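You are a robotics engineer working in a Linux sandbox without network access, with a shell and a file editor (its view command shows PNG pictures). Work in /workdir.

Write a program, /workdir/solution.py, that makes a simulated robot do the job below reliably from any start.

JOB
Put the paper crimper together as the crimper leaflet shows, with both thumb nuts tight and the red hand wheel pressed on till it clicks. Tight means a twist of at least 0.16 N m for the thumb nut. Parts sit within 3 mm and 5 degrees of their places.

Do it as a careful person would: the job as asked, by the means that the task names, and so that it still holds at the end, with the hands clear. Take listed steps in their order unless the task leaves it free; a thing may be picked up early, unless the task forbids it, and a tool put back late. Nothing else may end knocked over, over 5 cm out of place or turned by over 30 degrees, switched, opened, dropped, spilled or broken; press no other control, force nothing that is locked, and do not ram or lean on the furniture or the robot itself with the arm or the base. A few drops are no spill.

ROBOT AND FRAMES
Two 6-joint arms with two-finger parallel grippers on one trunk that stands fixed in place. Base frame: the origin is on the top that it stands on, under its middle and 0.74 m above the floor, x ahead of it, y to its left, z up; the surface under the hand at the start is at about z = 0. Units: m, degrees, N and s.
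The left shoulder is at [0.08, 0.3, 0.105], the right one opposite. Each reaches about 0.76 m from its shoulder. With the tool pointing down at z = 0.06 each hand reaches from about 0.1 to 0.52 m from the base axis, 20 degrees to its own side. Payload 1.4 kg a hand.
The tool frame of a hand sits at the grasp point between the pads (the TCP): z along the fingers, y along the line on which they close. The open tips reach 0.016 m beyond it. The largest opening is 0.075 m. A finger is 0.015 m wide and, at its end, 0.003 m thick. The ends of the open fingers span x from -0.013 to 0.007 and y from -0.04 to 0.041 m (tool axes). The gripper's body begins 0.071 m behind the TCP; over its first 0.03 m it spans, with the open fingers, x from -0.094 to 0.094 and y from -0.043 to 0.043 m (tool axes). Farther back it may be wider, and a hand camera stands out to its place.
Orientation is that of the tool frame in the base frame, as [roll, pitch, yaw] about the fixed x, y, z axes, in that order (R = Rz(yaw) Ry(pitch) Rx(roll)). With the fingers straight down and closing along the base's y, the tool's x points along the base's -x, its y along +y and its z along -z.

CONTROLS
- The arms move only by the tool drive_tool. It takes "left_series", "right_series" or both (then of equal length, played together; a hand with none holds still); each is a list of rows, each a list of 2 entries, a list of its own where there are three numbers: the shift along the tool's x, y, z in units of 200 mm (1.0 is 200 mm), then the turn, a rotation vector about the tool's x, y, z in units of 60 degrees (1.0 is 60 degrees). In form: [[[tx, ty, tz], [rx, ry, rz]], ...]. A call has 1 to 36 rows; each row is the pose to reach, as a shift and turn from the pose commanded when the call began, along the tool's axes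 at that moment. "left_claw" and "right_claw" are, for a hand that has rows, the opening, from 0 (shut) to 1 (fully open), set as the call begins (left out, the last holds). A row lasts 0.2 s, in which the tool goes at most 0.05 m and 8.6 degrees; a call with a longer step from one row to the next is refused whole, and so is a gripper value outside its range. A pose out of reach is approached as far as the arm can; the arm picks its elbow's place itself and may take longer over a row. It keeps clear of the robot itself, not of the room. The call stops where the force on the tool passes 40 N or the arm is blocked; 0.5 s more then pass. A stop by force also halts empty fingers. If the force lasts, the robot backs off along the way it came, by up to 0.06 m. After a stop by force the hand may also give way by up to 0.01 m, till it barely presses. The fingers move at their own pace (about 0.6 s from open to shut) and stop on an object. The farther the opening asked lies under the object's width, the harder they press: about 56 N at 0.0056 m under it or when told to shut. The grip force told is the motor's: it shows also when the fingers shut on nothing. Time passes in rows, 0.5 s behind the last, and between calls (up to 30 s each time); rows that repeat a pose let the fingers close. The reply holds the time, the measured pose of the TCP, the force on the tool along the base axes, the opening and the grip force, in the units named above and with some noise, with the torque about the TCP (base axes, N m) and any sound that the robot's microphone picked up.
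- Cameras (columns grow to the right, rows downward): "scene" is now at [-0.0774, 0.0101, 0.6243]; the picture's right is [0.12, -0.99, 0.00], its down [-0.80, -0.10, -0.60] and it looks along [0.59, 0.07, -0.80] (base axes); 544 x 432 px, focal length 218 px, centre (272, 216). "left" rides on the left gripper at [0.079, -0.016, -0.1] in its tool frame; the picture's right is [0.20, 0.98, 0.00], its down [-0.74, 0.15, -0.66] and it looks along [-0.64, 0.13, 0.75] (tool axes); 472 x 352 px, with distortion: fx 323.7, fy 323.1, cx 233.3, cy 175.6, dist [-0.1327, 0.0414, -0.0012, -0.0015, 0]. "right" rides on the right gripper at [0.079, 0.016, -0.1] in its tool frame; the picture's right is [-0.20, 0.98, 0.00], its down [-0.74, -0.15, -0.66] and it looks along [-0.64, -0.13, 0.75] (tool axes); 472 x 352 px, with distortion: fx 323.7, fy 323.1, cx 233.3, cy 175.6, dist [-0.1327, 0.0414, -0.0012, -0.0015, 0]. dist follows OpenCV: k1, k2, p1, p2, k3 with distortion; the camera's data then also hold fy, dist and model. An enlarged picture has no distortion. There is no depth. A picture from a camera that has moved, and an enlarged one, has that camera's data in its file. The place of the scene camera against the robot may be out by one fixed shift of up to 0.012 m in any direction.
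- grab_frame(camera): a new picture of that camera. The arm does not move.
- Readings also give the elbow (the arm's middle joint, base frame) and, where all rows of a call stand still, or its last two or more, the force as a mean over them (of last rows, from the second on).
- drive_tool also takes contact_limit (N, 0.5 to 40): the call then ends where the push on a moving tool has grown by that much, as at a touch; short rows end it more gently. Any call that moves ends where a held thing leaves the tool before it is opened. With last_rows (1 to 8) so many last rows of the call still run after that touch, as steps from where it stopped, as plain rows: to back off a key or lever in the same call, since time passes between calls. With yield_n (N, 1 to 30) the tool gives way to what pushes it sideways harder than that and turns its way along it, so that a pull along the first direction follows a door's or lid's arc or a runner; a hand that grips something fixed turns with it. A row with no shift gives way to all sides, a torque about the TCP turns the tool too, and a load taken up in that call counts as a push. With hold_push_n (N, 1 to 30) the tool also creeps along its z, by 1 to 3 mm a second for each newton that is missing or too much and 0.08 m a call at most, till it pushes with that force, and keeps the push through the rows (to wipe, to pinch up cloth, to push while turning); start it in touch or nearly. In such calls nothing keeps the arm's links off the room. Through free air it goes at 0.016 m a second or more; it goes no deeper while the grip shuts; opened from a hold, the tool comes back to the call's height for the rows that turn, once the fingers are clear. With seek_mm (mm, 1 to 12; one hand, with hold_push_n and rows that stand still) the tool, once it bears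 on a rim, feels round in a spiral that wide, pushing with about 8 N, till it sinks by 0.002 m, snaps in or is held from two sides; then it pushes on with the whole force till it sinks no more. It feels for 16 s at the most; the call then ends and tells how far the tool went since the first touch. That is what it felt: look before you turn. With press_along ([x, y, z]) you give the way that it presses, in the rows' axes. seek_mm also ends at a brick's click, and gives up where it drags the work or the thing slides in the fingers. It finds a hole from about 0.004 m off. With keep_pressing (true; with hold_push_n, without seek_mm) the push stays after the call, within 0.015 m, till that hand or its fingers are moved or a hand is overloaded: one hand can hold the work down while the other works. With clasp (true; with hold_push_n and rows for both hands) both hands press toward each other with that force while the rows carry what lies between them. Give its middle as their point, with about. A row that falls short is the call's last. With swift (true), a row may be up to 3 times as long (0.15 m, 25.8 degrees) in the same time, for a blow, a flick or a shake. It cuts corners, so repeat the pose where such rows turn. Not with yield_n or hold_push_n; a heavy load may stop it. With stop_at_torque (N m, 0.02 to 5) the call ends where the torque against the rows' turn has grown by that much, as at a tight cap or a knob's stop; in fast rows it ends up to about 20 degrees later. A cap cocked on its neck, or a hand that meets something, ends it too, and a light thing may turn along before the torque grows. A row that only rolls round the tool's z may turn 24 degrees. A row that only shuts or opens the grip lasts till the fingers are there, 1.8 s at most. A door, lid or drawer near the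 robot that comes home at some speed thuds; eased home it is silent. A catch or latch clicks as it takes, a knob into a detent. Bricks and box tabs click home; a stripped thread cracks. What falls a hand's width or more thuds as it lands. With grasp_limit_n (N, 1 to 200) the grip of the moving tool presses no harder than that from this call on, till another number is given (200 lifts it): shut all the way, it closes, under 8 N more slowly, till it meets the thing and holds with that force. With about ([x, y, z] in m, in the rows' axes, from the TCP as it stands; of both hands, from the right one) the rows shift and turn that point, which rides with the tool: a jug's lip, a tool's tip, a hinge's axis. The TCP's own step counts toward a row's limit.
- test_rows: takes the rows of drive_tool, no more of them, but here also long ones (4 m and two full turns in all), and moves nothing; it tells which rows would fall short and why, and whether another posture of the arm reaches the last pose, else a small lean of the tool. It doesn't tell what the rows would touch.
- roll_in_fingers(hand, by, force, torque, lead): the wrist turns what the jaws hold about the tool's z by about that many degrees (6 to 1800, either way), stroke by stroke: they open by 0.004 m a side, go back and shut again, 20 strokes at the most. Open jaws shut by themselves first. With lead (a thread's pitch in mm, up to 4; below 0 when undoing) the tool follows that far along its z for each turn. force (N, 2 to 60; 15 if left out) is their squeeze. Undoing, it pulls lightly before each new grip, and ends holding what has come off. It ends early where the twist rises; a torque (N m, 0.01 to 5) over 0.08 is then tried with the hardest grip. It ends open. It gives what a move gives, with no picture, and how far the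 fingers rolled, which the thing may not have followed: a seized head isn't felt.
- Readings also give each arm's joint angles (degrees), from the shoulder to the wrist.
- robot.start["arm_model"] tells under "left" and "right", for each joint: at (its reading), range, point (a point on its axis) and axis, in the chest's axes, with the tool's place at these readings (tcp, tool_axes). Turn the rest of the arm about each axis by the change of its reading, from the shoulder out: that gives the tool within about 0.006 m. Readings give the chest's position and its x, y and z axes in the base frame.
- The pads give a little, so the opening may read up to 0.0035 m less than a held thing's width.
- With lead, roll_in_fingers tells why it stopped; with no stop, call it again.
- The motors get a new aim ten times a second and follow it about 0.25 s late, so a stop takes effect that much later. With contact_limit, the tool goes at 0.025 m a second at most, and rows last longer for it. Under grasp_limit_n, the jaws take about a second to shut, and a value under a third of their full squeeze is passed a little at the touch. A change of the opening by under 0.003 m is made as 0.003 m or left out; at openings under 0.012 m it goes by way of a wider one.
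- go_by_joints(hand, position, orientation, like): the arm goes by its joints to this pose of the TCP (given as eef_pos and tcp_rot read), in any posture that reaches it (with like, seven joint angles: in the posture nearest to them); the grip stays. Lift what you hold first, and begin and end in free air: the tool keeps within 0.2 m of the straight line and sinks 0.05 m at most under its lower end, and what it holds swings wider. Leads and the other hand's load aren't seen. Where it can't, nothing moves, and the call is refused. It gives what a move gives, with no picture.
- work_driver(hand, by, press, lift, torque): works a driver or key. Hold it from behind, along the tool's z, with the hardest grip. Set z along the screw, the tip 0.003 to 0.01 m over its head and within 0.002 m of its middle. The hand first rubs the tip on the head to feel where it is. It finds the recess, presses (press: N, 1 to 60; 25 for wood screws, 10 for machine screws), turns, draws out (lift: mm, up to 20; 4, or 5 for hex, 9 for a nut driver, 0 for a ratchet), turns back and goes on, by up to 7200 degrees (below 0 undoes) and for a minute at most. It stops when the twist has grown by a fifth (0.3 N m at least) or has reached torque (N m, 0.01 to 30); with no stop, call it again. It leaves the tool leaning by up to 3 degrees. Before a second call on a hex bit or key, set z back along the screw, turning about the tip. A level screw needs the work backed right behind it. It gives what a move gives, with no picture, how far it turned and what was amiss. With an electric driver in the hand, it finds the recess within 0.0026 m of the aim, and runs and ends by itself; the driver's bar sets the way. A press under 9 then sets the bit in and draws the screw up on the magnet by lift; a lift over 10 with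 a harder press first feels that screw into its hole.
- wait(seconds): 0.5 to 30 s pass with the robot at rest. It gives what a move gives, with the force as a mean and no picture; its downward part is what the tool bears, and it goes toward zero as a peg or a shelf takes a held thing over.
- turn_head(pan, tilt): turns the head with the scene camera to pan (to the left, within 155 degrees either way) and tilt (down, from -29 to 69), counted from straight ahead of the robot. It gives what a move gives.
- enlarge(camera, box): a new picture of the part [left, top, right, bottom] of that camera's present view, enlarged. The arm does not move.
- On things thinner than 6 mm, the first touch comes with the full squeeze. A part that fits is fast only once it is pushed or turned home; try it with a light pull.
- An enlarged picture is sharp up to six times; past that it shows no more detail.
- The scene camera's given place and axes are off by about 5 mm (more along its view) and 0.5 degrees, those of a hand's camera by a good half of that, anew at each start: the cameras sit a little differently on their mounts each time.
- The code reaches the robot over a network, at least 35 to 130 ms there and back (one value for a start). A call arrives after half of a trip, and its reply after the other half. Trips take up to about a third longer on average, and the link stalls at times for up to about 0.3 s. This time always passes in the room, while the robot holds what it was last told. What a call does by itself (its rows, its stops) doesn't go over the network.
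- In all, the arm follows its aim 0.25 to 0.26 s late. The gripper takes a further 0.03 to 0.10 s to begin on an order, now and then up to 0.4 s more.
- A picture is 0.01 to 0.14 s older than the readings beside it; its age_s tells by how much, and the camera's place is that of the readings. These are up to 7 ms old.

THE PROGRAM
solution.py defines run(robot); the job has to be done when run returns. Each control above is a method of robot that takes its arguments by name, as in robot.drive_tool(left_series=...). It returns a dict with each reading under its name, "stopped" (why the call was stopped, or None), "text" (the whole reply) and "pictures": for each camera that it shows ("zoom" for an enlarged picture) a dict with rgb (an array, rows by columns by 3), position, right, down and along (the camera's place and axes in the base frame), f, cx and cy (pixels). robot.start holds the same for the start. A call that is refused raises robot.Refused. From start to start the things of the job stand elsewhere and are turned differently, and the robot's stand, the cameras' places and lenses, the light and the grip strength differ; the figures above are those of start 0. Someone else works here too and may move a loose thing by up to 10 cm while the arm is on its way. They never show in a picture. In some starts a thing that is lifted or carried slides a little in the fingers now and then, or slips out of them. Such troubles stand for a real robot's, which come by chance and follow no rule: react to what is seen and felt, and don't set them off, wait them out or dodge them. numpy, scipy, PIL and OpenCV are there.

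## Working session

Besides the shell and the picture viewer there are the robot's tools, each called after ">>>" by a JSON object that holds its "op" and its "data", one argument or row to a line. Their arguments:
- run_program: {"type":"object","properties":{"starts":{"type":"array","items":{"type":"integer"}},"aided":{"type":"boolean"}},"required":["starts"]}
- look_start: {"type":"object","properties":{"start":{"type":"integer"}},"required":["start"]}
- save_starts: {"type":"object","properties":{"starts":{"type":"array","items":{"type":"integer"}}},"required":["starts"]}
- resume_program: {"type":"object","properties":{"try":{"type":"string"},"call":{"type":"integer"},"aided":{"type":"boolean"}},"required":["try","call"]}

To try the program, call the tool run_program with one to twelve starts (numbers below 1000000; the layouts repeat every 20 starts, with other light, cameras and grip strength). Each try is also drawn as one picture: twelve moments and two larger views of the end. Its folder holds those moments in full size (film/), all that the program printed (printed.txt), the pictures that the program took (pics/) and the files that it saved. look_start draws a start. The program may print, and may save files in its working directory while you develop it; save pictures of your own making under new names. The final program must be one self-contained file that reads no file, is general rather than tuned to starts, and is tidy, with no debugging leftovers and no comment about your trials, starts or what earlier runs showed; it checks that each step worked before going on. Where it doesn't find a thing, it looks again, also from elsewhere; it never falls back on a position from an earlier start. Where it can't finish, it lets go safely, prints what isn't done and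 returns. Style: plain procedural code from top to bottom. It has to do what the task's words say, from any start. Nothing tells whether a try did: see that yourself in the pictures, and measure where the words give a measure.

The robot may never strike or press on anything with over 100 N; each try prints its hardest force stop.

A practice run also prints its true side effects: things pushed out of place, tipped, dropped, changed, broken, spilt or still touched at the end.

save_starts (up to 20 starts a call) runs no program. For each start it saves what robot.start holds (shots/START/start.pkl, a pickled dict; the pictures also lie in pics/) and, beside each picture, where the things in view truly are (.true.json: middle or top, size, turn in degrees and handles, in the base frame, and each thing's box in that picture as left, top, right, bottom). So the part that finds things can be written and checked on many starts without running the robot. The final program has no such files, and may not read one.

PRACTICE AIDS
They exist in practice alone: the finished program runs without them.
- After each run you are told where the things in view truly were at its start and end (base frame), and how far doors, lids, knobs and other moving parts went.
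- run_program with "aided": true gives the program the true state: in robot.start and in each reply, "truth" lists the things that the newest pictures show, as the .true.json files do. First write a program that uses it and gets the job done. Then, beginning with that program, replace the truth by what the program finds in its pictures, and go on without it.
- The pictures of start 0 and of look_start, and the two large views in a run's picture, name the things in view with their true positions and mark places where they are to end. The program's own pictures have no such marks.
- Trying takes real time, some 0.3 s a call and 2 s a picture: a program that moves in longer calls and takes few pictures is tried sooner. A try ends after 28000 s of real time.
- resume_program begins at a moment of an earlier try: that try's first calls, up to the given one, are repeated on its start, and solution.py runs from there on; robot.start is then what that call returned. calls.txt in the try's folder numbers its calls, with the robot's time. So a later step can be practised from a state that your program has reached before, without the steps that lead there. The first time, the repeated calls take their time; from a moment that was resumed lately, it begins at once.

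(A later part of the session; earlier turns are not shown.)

```bash
cd /workdir; cat src/80_job.py exp/dbg.py mk.sh; ls exp tools; ls runs | tail -20
```

```text
# ---------------------------------------------------------------- the job

def get_ready(cell):
    """Finds the board, from other head angles if need be, and learns the arms' errors; tells whether that worked."""
    found = find_board(cell, cell.robot.start["pictures"]["scene"])
    for arm in cell.arms:
        mounted = learn_mount(cell, arm)
        park(cell, arm)
        if not mounted:
            learn_mount(cell, arm)
    for pan, tilt in ((0, 54), (-15, 50), (15, 50)):
        if not found:
            call(cell, "turn_head", pan=pan, tilt=tilt)
            picture = call(cell, "grab_frame", camera="scene")["pictures"]["scene"]
            cell.eye.pose, cell.stand.pose, cell.stand.parent = camera_pose(picture), np.eye(4), cell.board
            found = find_board(cell, picture)
    if found:
        survey(cell, cell.parts)
        for arm in cell.arms:
            calibrate(cell, arm)
            park(cell, arm)
        hunt(cell, cell.parts)
    return found


def hunt(cell, parts):
    """Searches the board and the table round it with the hands' cameras till these parts are known."""
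    for x, y, z, heading in ((110, 130, 120, 90), (-110, 150, 120, 90), (30, 300, 130, 90), (0, 200, 150, 0)):
        for arm in cell.arms:
            missing = [part for part in parts if not part.known]
            goal = pose(np.array([x, y * arm.side, z]) * MM, hand_axes(-heading * arm.side, 5))
            if missing and travel(cell, arm, cell.board.pose @ goal, **claw(arm, FULL_OPENING)):
                locate_hand(cell, arm)
                view = photo(cell, arm)
                for part in missing:
                    search(cell, part, view, arm)
                park(cell, arm)


def next_move(cell, step):
    """Looks for the step's part, ever more thoroughly, and plans the next move with it; None if there is none."""
    parts = [step.part] if step.part else [part for part in cell.parts if part.name == step.name and not part.placed]
    for effort in range(3):
        if effort or not any(part.known for part in parts):
            for arm in cell.arms:
                park(cell, arm)
        survey(cell, parts)
        if effort == 2:
            hunt(cell, parts)
        way = choose(cell, step, [part for part in parts if part.known])
        if way:
            return way
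    return None


def check_seat(cell, arm, step):
    """Draws the open hand back and looks whether the part stays in its seat."""
    part = step.part
    part.frame.pose = seat_of(cell, step) if height_of(cell, step, part) < 4 * MM else part.frame.pose
    for by in (step.entry + 0.012 if step.name.endswith("roller") else 0.028, 0.015):
        back_off(cell, arm, step, by)
        arm.touching = False
        if look_at(cell, arm, part):
            return is_seated(cell, step, part)
    part.known = False
    return False


def fit_part(cell, way, step):
    """Puts the held part in and fastens it; tells whether it ends in its seat."""
    arm, part, clicks = way.arm, way.part, cell.clicks
    step.part, step.twin = part, way.put.twin
    done = insert(cell, arm, step)
    if done and part.form is NUT:
        done = screw(cell, way, step)
    elif done and part.form is WHEEL:
        done = press(cell, arm, clicks)
    if arm.held and not done:
        if arm.touching:
            back_off(cell, arm, step, max(step.entry + 0.015 - height_of(cell, step, part), GAP))
        arm.touching, step.part = False, None
        return False
    let_go(cell, arm, way.put.opening)
    return check_seat(cell, arm, step) and done


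def carry_out(cell, step):
    """Does one step of the leaflet, beginning anew where a part is missed, lost or won't go in."""
    for _ in range(12):
        way = next_move(cell, step)
        if way is None:
            return False
        arm, part = way.arm, way.part
        park(cell, other_arm(cell, arm))
        if take(cell, way):
            if not way.direct:
                lay_down(cell, arm, way.goal @ way.put.twin, way.put.opening)
            elif fit_part(cell, way, step):
                part.frame.pose, part.frame.parent = inverse(cell.stand.pose) @ part.frame.pose, cell.stand
                part.placed = True
                return True
        if holds(arm):
            put_back(cell, way)
        if arm.held:
            let_go(cell, arm, way.take.opening)
            arm.touching = part.known = False
    return False


def run(robot):
    cell, steps = make_cell(robot), make_steps()
    try:
        if get_ready(cell):
            while steps and carry_out(cell, steps[0]):
                steps.pop(0)
    except robot.Refused as refusal:
        print("A move was refused:", refusal)
    for arm in cell.arms:
        if arm.held:
            let_go(cell, arm, arm.opening + 0.012)
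        park(cell, arm)
    print("Not done: " + ", ".join(step.label for step in steps) + "." if steps else "The crimper is put together.")


import pickle, time
np.set_printoptions(precision=2,suppress=True,linewidth=170)
U=np.r_[[1000]*3,[57.3]*3]
def draw(view,things,others=(),s=1.25):
    im=cv2.resize(np.ascontiguousarray(view.rgb[:,:,::-1]).astype(np.uint8),None,fx=s,fy=s,interpolation=cv2.INTER_CUBIC)
    for th in things:
        l=outline(view,th,others)
        for (u,v),r in zip(l.uv*s,l.rim): im[int(v),int(u)]=(0,0,255) if r else (255,0,0);im[int(v),int(u)-1]=(0,255,255)
    return im
PICS=[];NP=[0];LAST=[None]
def log(*a):
    print(*a)
def fm(v,n=1): return '['+' '.join(f'%.{n}f'%x for x in v)+']'
_call=call;NC=[0]
def call(cell,control,**k):
    r=_call(cell,control,**k);NC[0]+=1;LAST[0]=r
    if control=='enlarge':
        p=dict(r['pictures']['zoom']);p['rgb']=cv2.imencode('.jpg',p['rgb'],[1,96,cv2.IMWRITE_JPEG_SAMPLING_FACTOR,cv2.IMWRITE_JPEG_SAMPLING_FACTOR_444])[1];PICS.append(p);del PICS[:-6]
    if r.get('stopped') or r.get('sound') or 'microphone' in r.get('text','') or 'heard' in r.get('text',''): log('   !',NC[0],control,r.get('stopped'),[l for l in r['text'].split('\n') if 'micro' in l or 'heard' in l or 'sound' in l])
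    return r
_photo=photo;VIEWS=[]
def photo(*a):
    v=_photo(*a);VIEWS.append(v);del VIEWS[:-3];return v
import io
FORMS={id(v):k for k,v in list(globals().items()) if isinstance(v,Record)}
FORMS.update({id(f):'%s[%d]'%(n,i) for n in('FINGERS','KNUCKLES') for i,f in enumerate(globals()[n])});FORMS.update({id(f):'PALMS[%d]'%k for k,f in PALMS.items()})
def dumps(cell,x):
    class P(pickle.Pickler):
        def persistent_id(s,o): return 'None' if o is cell.robot or (isinstance(o,Record) and hasattr(o,'chroma')) else FORMS.get(id(o))
    f=io.BytesIO();P(f).dump(x);return f.getvalue()
def loads(b):
    class P(pickle.Unpickler):
        def persistent_load(s,n): return eval(n)
    return P(io.BytesIO(b)).load()
_look=look
def look(cell,arm,part,points,*a):
    T0=true_pose(arm,arm.q);P0=part.frame.pose;t=time.time()
    st=dumps(cell,(cell,arm,part,points,a));del PICS[:]
    ok=_look(cell,arm,part,points,*a);NP[0]+=1;pickle.dump((st,PICS),open('L%03d.pkl'%NP[0],'wb'));o=surroundings(cell)
    sp=[support([v],[part.thing],o) for v in VIEWS];ss=support(VIEWS[:2],cell.fixture,o)
    W=inverse(cell.stand.pose)@world(part.frame)
    log(' L%d c%d'%(NP[0],NC[0]),part.name[:5],'ok' if ok else 'FAIL','sup',' '.join('%.2f/%d'%x for x in sp+[ss]),'dT',fm(gap(T0,arm.tool.pose)*U),'dP',fm(own_gap(P0,part.frame.pose)*U),'at',fm(gap(np.eye(4),W)*U))
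    ims=[draw(v,cell.fixture+[part.thing],o,1.25) for v in VIEWS];h=min(i.shape[0] for i in ims)
    cv2.imwrite('L%03d.jpg'%NP[0],np.hstack([i[(i.shape[0]-h)//2:][:h] for i in ims]))
    return ok
_nudge=nudge
def nudge(cell,arm,key,miss,tol,**k):
    q=arm.q;T=true_pose(arm,q)@key;_nudge(cell,arm,key,miss,tol,**k)
    log('   n',fm(miss*U),'got',fm(own_gap(T,true_pose(arm,arm.q)@key)*U),'dq',fm((arm.q-q)/DEG))
_slide=slide
def slide(cell,arm,T,*a,**k):
    T0=true_pose(arm,arm.q);r=_slide(cell,arm,T,*a,**k)
    log('   s',fm(gap(T0,T)[:3]*1e3),'short',fm(gap(arm.tool.pose,T)*U),'F',fm(r[arm.name+'_ft_force'],0),'w %.1f'%(arm.opening*1e3));return r
def keep(cell,name,*extra):
    open(name+'.pkl','wb').write(dumps(cell,(cell,NC[0],NP[0],extra)));log('== kept',name,'at call',NC[0])
def restore(robot,path):
    cell,NC[0],NP[0],extra=loads(open(path,'rb').read());cell.robot=robot
    for p,n in zip(cell.parts,make_parts()): p.grips,p.rests=n.grips,n.rests
    return cell,extra
import sys
def trace(name,show=lambda *a,**k:''):
    f=globals()[name]
    def g(*a,**k):
        t=time.process_time();r=f(*a,**k)
        log('>',name,'c%d'%NC[0],show(r,*a,**k),'cpu%.0f'%(time.process_time()-t));return r
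    globals()[name]=g
hp=lambda T:'%.0f/%.0f'%(np.arctan2(-T[0,1],T[1,1])/DEG,np.arctan2(-T[2,0],-T[2,2])/DEG)
rel=lambda cell,T:fm(gap(np.eye(4),inverse(cell.stand.pose)@T)*U,0)
def wayfm(w,cell,step,*a):
    if not w: return step.label+' NONE'
    return '%s %s %s c%.1f w%.0f %s>%s op %.0f %.0f from %s'%(step.label,'direct' if w.direct else 'stage'+rel(cell,w.goal),w.arm.name,w.cost,w.grip.width*1e3,hp(w.start@w.take.twin@w.grip.pose),hp(w.goal@w.put.twin@w.grip.pose),(w.take.opening-w.grip.width)*1e3,(w.put.opening-w.grip.width)*1e3,rel(cell,w.start))
if 'carry_out' in globals():
    for n in('find_board','learn_mount','locate_hand','calibrate','take','lay_down','put_back','insert','screw','press','brace','check_seat','is_tight','stroke_ends','hunt'): trace(n,lambda r,*a,**k:r)
    trace('choose',wayfm)
    trace('search',lambda r,cell,part,*a:'%s %s %s'%(part.name,part.known,rel(cell,part.frame.pose)))
    trace('twist',lambda r,cell,arm,step,hold,h,to,*a,**k:'h%.1f to %.0f went %.1f %s M%s F%s w%.1f'%(h*1e3,to,r[0],'STOP' if r[1] else '',fm(LAST[0][arm.name+'_wrist_torque'],2),fm(LAST[0][arm.name+'_ft_force'],0),arm.opening*1e3))
    _travel=travel
    def travel(cell,arm,goal,**k):
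        r=_travel(cell,arm,goal,**k)
        if not r: log('> travel FAILED',arm.name,rel(cell,goal))
        return r
    _carry_out=carry_out
    def carry_out(cell,step):
        keep(cell,'s%d'%[s.label for s in make_steps()].index(step.label));t=time.time();r=_carry_out(cell,step)
        log('>>>',step.label,r,'c%d'%NC[0],'real %.0f'%(time.time()-t));return r
    _print=print;LOG=[None]
    def log(*a):
        if LOG[0] is None: LOG[0]=open('log.txt','w',buffering=1)
        _print(*a,file=LOG[0])
        if a[0]=='>>>' and not a[2]: _print(*a)
#!/bin/bash
cd /workdir; if [ -z "$1" ]; then cat src/*.py > solution.py; else cat src/*.py exp/dbg.py exp/$1.py > solution.py; fi; python3 -m py_compile solution.py && python3 -m pyflakes solution.py 2>/dev/null | head
exp:
base.py
dbg.py
e0.py
e1.py
e10.py
e11.py
e12.py
e13.py
e14.py
e15.py
e2.py
e3.py
e4.py
e5.py
e6.py
e7.py
e8.py
e9.py

tools:
cal0.py
cal1.py
cal2.py
cal3.py
cal4.py
dev.py
find_test.py
k1.py
k2.py
k3.py
k4.py
kin.py
lay.py
mont.py
plan_test.py
s.sh
st.py
sub.py
z.py
013_start12
013_start16
013_start18
014_start18
015_start18
016_start18
017_start18
018_start18
019_start18
020_start18
021_start18
022_start18
023_start18
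024_start18
025_start0
025_start12
026_start0
026_start1
026_start12
026_start4
```

```bash
cd /workdir; ls runs/026_start0 | grep -v '^L' | head -30; sed -n 1,110p runs/026_start0/log.txt | cut -c1-200
```

```text
calls.txt
film
film.png
log.txt
pics
printed.txt
s0.pkl
s1.pkl
s2.pkl
s3.pkl
s4.pkl
s5.pkl
s6.pkl
solution.py
> find_board c2 True cpu1
> learn_mount c4 True cpu0
> learn_mount c7 True cpu0
> search c11 driving roller True [-43 200 26 0 0 0] cpu6
> search c12 idler roller True [21 196 25 -0 -0 -0] cpu3
> search c13 bridge plate True [58 -186 23 -0 -0 -0] cpu3
> search c14 hand wheel True [98 186 31 -0 -0 -0] cpu1
> search c15 pressure block True [-80 -146 30 -0 -0 -146] cpu2
> search c16 pressure block True [-74 -66 30 0 0 93] cpu1
> search c17 thumb nut True [86 15 17 -0 -0 -0] cpu1
> search c18 thumb nut True [141 -104 17 0 0 -0] cpu1
> locate_hand c20 True cpu0
> locate_hand c22 True cpu0
> locate_hand c24 True cpu0
> calibrate c24 True cpu1
> locate_hand c27 True cpu0
> locate_hand c29 True cpu0
> locate_hand c31 True cpu0
> calibrate c31 True cpu1
> hunt c32 None cpu0
== kept s0 at call 32
> choose c34 driving roller direct left c2.8 w27 -89/25>-90/25 op 16 16 from [-43 200 26 0 0 0] cpu0
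 L1 c38 drivi ok sup 0.87/163 0.87/163 0.94/222 0.95/1298 dT [-0.3 -0.3 -0.4 0.0 -0.1 -0.1] dP [1.3 0.8 -2.0 1.3 0.1 0.3] at [-41.1 200.4 23.6 1.3 0.1 0.7]
   s [-0.3 -0.5 -29.1] short [-0.3 -0.1 1.5 0.3 -0.2 0.1] F [-2 1 -1] w 43.0
 L2 c42 drivi ok sup 0.87/206 0.87/206 0.85/152 0.83/1078 dT [0.0 0.1 -0.5 0.0 -0.1 0.2] dP [-0.1 0.1 1.8 1.0 0.1 0.6] at [-40.8 200.4 25.4 2.3 0.2 1.2]
   s [-0.4 -0.3 -10.1] short [0.3 0.3 0.0 -0.2 -0.2 -0.2] F [2 1 1] w 43.0
 L3 c46 drivi ok sup 0.90/195 0.89/195 0.93/125 0.71/972 dT [0.1 0.2 -0.2 0.1 -0.0 0.0] dP [0.1 0.1 0.6 0.6 0.1 0.1] at [-40.7 200.6 26.0 2.9 0.3 1.3]
   s [0.0 0.0 40.0] short [2.3 -1.2 2.9 -0.4 -0.6 0.0] F [-2 0 -4] w 26.4
> take c48 True cpu2
 L4 c52 drivi ok sup 0.83/173 0.83/162 0.95/199 0.85/511 dT [-1.8 -2.4 -1.9 0.3 -0.2 -0.3] dP [-0.5 2.2 -0.5 -0.6 0.0 0.3] at [-2.8 3.5 109.0 1.4 0.7 0.1]
   n [2.8 -3.5 0.6 -1.4 -0.7 -0.1] got [1.4 -1.9 -0.2 -0.4 -0.4 -0.2] dq [0.0 0.1 0.0 -0.6 -0.0 -0.4]
   n [1.3 -1.6 0.7 -1.0 -0.3 0.2] got [0.1 -0.0 -0.1 -0.0 -0.0 0.0] dq [-0.0 -0.0 0.0 -0.1 0.0 0.1]
   n [1.2 -1.6 0.8 -1.0 -0.3 0.1] got [1.7 -2.3 0.8 -0.5 -0.3 -0.0] dq [-0.0 0.1 -0.2 -0.5 -0.0 -0.0]
   n [-0.5 0.7 0.0 -0.6 0.1 0.1] got [-2.3 3.1 -0.7 0.6 0.4 0.0] dq [0.0 -0.1 0.2 0.7 -0.0 0.0]
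   n [1.8 -2.4 0.8 -1.2 -0.4 0.1] got [2.8 -3.8 0.9 -0.8 -0.6 0.0] dq [0.0 0.1 -0.1 -1.0 0.1 0.0]
   n [-1.0 1.4 -0.1 -0.4 0.2 0.1] got [-0.8 1.1 -0.3 0.3 0.2 0.1] dq [0.0 0.1 -0.1 0.4 0.0 0.2]
 L5 c61 drivi ok sup 0.93/170 0.89/168 0.94/183 0.93/482 dT [0.3 -0.7 1.1 -0.0 -0.1 -0.1] dP [0.9 0.2 -2.1 -1.6 0.0 -0.8] at [1.5 -0.8 108.3 -1.0 -0.1 -0.9]
   n [-1.5 0.7 1.2 1.0 0.1 0.9] got [-1.4 -0.2 -0.0 -0.0 0.4 1.0] dq [0.1 -0.0 0.0 -0.0 0.0 1.1]
   n [-0.1 0.9 1.2 1.0 -0.3 -0.1] got [-0.3 0.2 -0.1 0.0 0.0 -0.0] dq [0.0 -0.0 0.1 -0.0 -0.0 -0.1]
   n [0.2 0.8 1.3 1.0 -0.3 -0.1] got [0.8 0.5 -0.0 0.2 -0.2 0.1] dq [-0.1 0.1 -0.1 0.1 0.3 0.1]
   n [-0.6 0.3 1.4 0.8 -0.2 -0.2] got [0.0 0.1 -0.0 0.0 -0.0 0.1] dq [-0.0 -0.0 0.0 -0.0 0.0 0.1]
   n [-0.6 0.2 1.4 0.8 -0.2 -0.2] got [-0.0 0.1 -0.1 0.0 0.0 0.0] dq [-0.0 -0.0 0.0 -0.0 -0.0 -0.0]
   n [-0.6 0.2 1.5 0.8 -0.2 -0.2] got [0.1 -0.0 0.0 -0.0 -0.0 0.0] dq [0.1 0.0 -0.0 -0.0 0.0 0.1]
 L6 c70 drivi ok sup 0.91/170 0.89/181 0.95/193 0.93/508 dT [0.6 0.2 0.1 0.1 -0.0 0.1] dP [0.1 -0.1 -0.2 0.0 -0.0 0.2] at [1.4 -0.0 108.0 -0.6 0.1 0.5]
   n [-1.4 0.0 1.5 0.6 -0.1 -0.5] got [-2.5 2.4 -0.5 0.5 0.6 -0.0] dq [0.0 -0.1 0.1 0.7 -0.4 -0.2]
   n [1.0 -2.3 2.0 0.2 -0.7 -0.5] got [0.5 -2.7 0.6 -0.7 -0.1 -0.6] dq [0.0 -0.0 0.0 -0.6 -0.4 -0.4]
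   n [0.5 0.3 1.4 0.9 -0.5 0.1] got [-0.0 0.0 -0.1 0.0 0.0 -0.0] dq [-0.0 -0.0 0.0 -0.0 -0.0 -0.0]
   n [0.5 0.3 1.5 0.9 -0.5 0.1] got [0.8 0.3 0.1 0.2 -0.2 0.0] dq [-0.1 0.1 -0.2 0.2 0.5 -0.1]
   n [-0.2 0.0 1.4 0.7 -0.4 0.1] got [0.1 0.0 -0.1 0.0 -0.0 0.0] dq [0.1 -0.0 0.0 -0.0 0.0 0.0]
   n [-0.3 -0.0 1.5 0.7 -0.4 0.1] got [-0.1 -0.1 -0.1 0.0 0.1 0.5] dq [0.1 -0.0 0.0 -0.1 0.1 0.6]
 L7 c79 drivi ok sup 0.92/170 0.89/181 0.96/194 0.95/509 dT [0.1 0.1 0.2 0.1 -0.0 -0.0] dP [-0.0 -0.1 -0.0 -0.1 -0.0 -0.0] at [0.2 -0.0 108.0 -0.7 0.5 0.4]
   n [0.0 0.0 -7.0 0.0 0.0 0.0] got [-0.1 0.5 -6.8 0.8 0.6 0.0] dq [-0.1 0.9 0.1 -0.0 -0.1 -0.1]
   s [-0.2 -0.4 -10.0] short [0.4 -1.1 5.8 -0.4 -0.7 -0.1] F [3 -3 -0] w 26.4
   s [0.4 -1.1 -10.0] short [0.4 -0.9 3.5 -0.4 -0.5 0.0] F [1 -1 -1] w 26.4
   s [0.4 -0.9 -10.0] short [-0.3 -0.2 0.5 -0.1 -0.1 0.0] F [1 -1 -0] w 26.4
   s [-0.3 -0.2 -10.0] short [-0.0 0.1 -1.2 0.0 0.0 -0.0] F [-0 1 -2] w 26.4
   s [-0.0 0.1 -9.5] short [0.2 -0.5 -2.0 0.1 0.1 -0.0] F [0 -0 0] w 26.4
   s [0.2 -0.5 -2.0] short [-0.1 -0.3 -2.1 0.2 0.2 -0.1] F [0 -1 0] w 26.4
 L8 c89 drivi ok sup 0.95/68 0.95/68 0.77/83 0.88/684 dT [0.5 -0.1 0.8 -0.1 0.2 0.1] dP [-0.2 -0.7 -0.5 -0.3 -0.0 -0.2] at [0.4 -0.8 45.5 -0.6 -0.0 -0.0]
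> insert c89 True cpu4
   s [0.0 0.0 71.9] short [-0.3 1.9 1.4 0.3 0.2 0.0] F [2 -2 1] w 43.3
 L9 c94 drivi ok sup 0.93/103 0.93/103 0.98/142 0.96/758 dT [0.8 -0.1 0.2 0.1 -0.1 -0.0] dP [-1.9 -0.5 2.9 2.0 -0.1 1.1] at [-1.9 -0.5 48.5 2.0 -0.1 1.1]
> check_seat c94 False cpu1
> choose c96 driving roller direct right c3.0 w27 91/27>90/25 op 16 16 from [-2 -0 49 2 -0 1] cpu0
 L10 c101 drivi ok sup 0.94/48 0.95/48 0.84/102 0.83/932 dT [-3.8 2.7 0.9 -0.4 -0.0 0.3] dP [-0.4 0.1 -0.5 -0.9 0.0 -0.4] at [-2.3 -0.4 48.1 1.1 -0.1 0.5]
   s [2.9 -2.7 -27.8] short [1.0 -1.1 -0.0 -0.2 0.2 -0.6] F [-1 -0 -2] w 43.0
 L11 c105 drivi ok sup 0.93/57 0.93/57 0.92/80 0.86/824 dT [1.8 -1.6 -0.3 -0.1 -0.0 -0.4] dP [2.2 -0.3 -2.3 -0.0 -0.0 -0.4] at [-0.1 -0.7 45.7 1.1 -0.1 0.1]
   s [1.4 0.4 -16.1] short [-0.8 -0.1 -0.4 0.2 0.1 -0.4] F [2 1 1] w 43.0
 L12 c109 drivi ok sup 0.92/84 0.90/84 0.91/68 0.87/760 dT [-0.4 -0.1 -0.0 0.0 0.0 -0.0] dP [0.9 -0.6 -0.4 -0.5 0.0 -0.8] at [0.9 -1.2 45.3 0.6 -0.1 -0.7]
   s [0.0 0.0 40.0] short [0.6 0.1 6.6 0.6 -0.7 0.1] F [2 2 -2] w 26.4
> take c111 True cpu3
 L13 c115 drivi ok sup 0.91/166 0.91/166 0.91/189 0.87/464 dT [-0.3 1.2 -0.2 -0.1 0.0 0.1] dP [-0.2 0.1 0.4 0.4 -0.0 -0.1] at [-1.7 -2.4 115.1 -0.7 0.8 -0.1]
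   s [1.6 2.3 -4.1] short [0.9 1.9 2.1 0.6 -0.7 0.1] F [2 1 -1] w 26.4
   n [1.0 2.0 0.7 0.6 -0.7 0.1] got [0.2 0.2 -0.0 0.0 -0.0 -0.0] dq [0.1 -0.0 0.0 -0.1 -0.1 0.0]
   n [0.9 1.8 0.7 0.5 -0.6 0.1] got [2.5 2.6 0.7 0.6 -0.5 0.0] dq [-0.1 0.0 -0.0 -0.8 -0.2 -0.0]
   n [-1.7 -0.7 0.0 -0.1 -0.1 0.1] got [-2.7 -1.1 -0.2 -0.2 0.6 0.1] dq [-0.1 -0.1 0.1 0.6 -0.3 0.0]
   n [1.0 0.4 0.3 0.1 -0.7 0.0] got [1.0 0.8 0.2 0.1 -0.2 0.1] dq [0.1 0.1 -0.1 -0.2 -0.0 -0.3]
 L14 c123 drivi ok sup 0.91/166 0.91/166 0.93/187 0.89/470 dT [-0.6 0.7 0.4 0.0 0.0 0.2] dP [0.1 0.1 -0.1 -0.0 0.0 0.0] at [-0.5 1.2 109.7 -0.0 0.5 0.3]
   n [0.5 -1.2 -0.2 0.0 -0.5 -0.3] got [0.1 -0.2 -0.1 -0.0 -0.1 0.0] dq [0.1 -0.1 0.1 -0.1 0.3 0.1]
   n [0.5 -1.0 -0.0 0.0 -0.4 -0.3] got [0.4 -1.3 -0.1 -0.4 -0.1 -0.5] dq [-0.0 0.0 -0.0 0.1 0.5 0.5]
 L15 c128 drivi ok sup 0.90/168 0.91/169 0.93/188 0.89/482 dT [0.6 -0.4 -0.1 -0.1 -0.0 -0.2] dP [0.1 0.0 0.0 0.1 -0.0 -0.0] at [0.7 -0.7 109.3 -0.5 0.3 -0.5]
   n [-0.7 0.7 0.2 0.5 -0.3 0.5] got [0.1 0.1 0.0 0.1 -0.1 0.2] dq [-0.1 -0.0 0.0 -0.0 -0.3 -0.4]
   n [-0.7 0.6 0.1 0.4 -0.2 0.2] got [0.0 -0.0 0.0 0.0 -0.0 0.0] dq [0.1 0.0 -0.0 0.0 -0.0 -0.0]
   n [-0.8 0.6 0.1 0.4 -0.2 0.2] got [-1.6 1.4 0.0 0.5 0.4 0.2] dq [-0.0 -0.0 0.1 -0.1 -0.6 0.0]
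   n [0.8 -0.8 0.1 -0.0 -0.7 0.0] got [0.2 -0.0 -0.0 -0.0 -0.1 0.1] dq [0.0 0.0 -0.0 -0.0 0.3 -0.1]
   n [0.7 -0.7 0.1 -0.0 -0.6 -0.0] got [0.9 -0.7 -0.0 -0.3 -0.2 -0.1] dq [0.0 0.1 -0.1 0.1 0.4 -0.0]
 L16 c136 drivi ok sup 0.91/167 0.92/167 0.91/190 0.89/478 dT [0.0 0.1 0.1 -0.1 -0.1 0.0] dP [-0.1 -0.1 -0.1 -0.2 0.0 0.1] at [0.1 -0.0 109.4 -0.5 0.4 0.1]
   n [0.0 0.0 -7.0 0.0 0.0 0.0] got [-0.0 -0.3 -6.9 -0.8 0.9 -0.0] dq [-0.0 1.2 0.1 -0.0 -0.0 0.0]
   s [-0.2 0.2 -10.1] short [-0.3 0.5 1.8 0.2 -0.1 -0.1] F [2 2 -1] w 26.4
   s [-0.3 0.5 -10.0] short [-0.5 0.6 0.9 0.1 0.0 -0.1] F [1 0 -1] w 26.4
   s [-0.5 0.6 -10.0] short [-0.8 0.6 -0.4 0.0 0.1 -0.0] F [0 1 -3] w 26.4
   s [-0.8 0.6 -10.0] short [-0.8 0.3 0.5 0.0 0.1 -0.1] F [-0 0 -2] w 26.4
   s [-0.8 0.3 -10.0] short [-0.0 -0.1 0.1 -0.2 0.2 -0.2] F [-1 -1 -2] w 26.4
   s [-0.0 -0.1 -6.3] short [-0.2 -0.4 -2.9 -0.3 0.4 -0.1] F [-2 -0 -1] w 26.4
   s [-0.2 -0.4 -2.9] short [-0.2 -0.4 -2.9 -0.4 0.4 -0.1] F [2 1 -0] w 26.4
 L17 c147 drivi ok sup 0.86/76 0.86/76 0.96/80 0.85/672 dT [-0.5 0.5 -0.4 0.2 -0.0 -0.0] dP [0.1 -0.1 -1.4 -1.1 0.0 0.1] at [-0.1 0.6 44.2 -0.5 -0.4 0.0]
> insert c147 True cpu3
   s [0.0 -0.0 71.9] short [-0.4 -1.6 -2.3 -0.3 0.4 0.0] F [0 -0 1] w 43.3
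 L18 c152 drivi ok sup 0.94/74 0.95/74 0.96/132 0.89/776 dT [0.9 -0.6 -0.1 -0.1 -0.0 -0.1] dP [0.5 1.2 0.0 -0.3 -0.1 -0.7] at [0.5 1.3 45.6 -0.3 -0.1 -0.7]
> check_seat c152 True cpu1
>>> driving roller True c152 real 212
== kept s1 at call 152
> choose c154 idler roller direct left c3.0 w27 -90/25>-90/25 op 16 16 from [21 196 25 -0 -0 -0] cpu0
 L19 c159 idler ok sup 0.85/116 0.88/116 0.94/179 0.98/687 dT [0.3 -0.1 0.5 -0.1 0.0 -0.0] dP [-0.2 -0.1 -0.6 0.3 -0.1 0.3] at [20.9 195.7 23.9 0.3 -0.1 0.2]
   s [-2.5 -2.2 -27.9] short [-0.4 2.2 -1.1 0.5 0.1 0.3] F [0 1 0] w 43.3
 L20 c163 idler ok sup 0.85/160 0.85/160 0.85/147 0.93/648 dT [0.4 1.2 -0.0 0.1 0.1 0.3] dP [0.8 -0.4 -0.5 0.1 -0.0 0.3] at [22.0 195.2 23.5 0.3 -0.1 0.4]
   s [0.0 0.5 -15.6] short [-0.9 0.3 -0.0 0.1 0.0 -0.2] F [0 -1 0] w 43.3
 L21 c167 idler ok sup 0.83/179 0.84/179 0.91/100 0.86/500 dT [-0.7 0.3 -0.6 0.1 0.2 -0.0] dP [0.3 0.8 0.4 1.4 -0.1 1.1] at [22.3 196.0 23.8 1.7 -0.2 1.4]
   s [0.0 0.0 40.0] short [1.2 -0.4 4.0 -0.2 -0.4 -0.0] F [0 0 -3] w 26.6
> take c169 True cpu2
```

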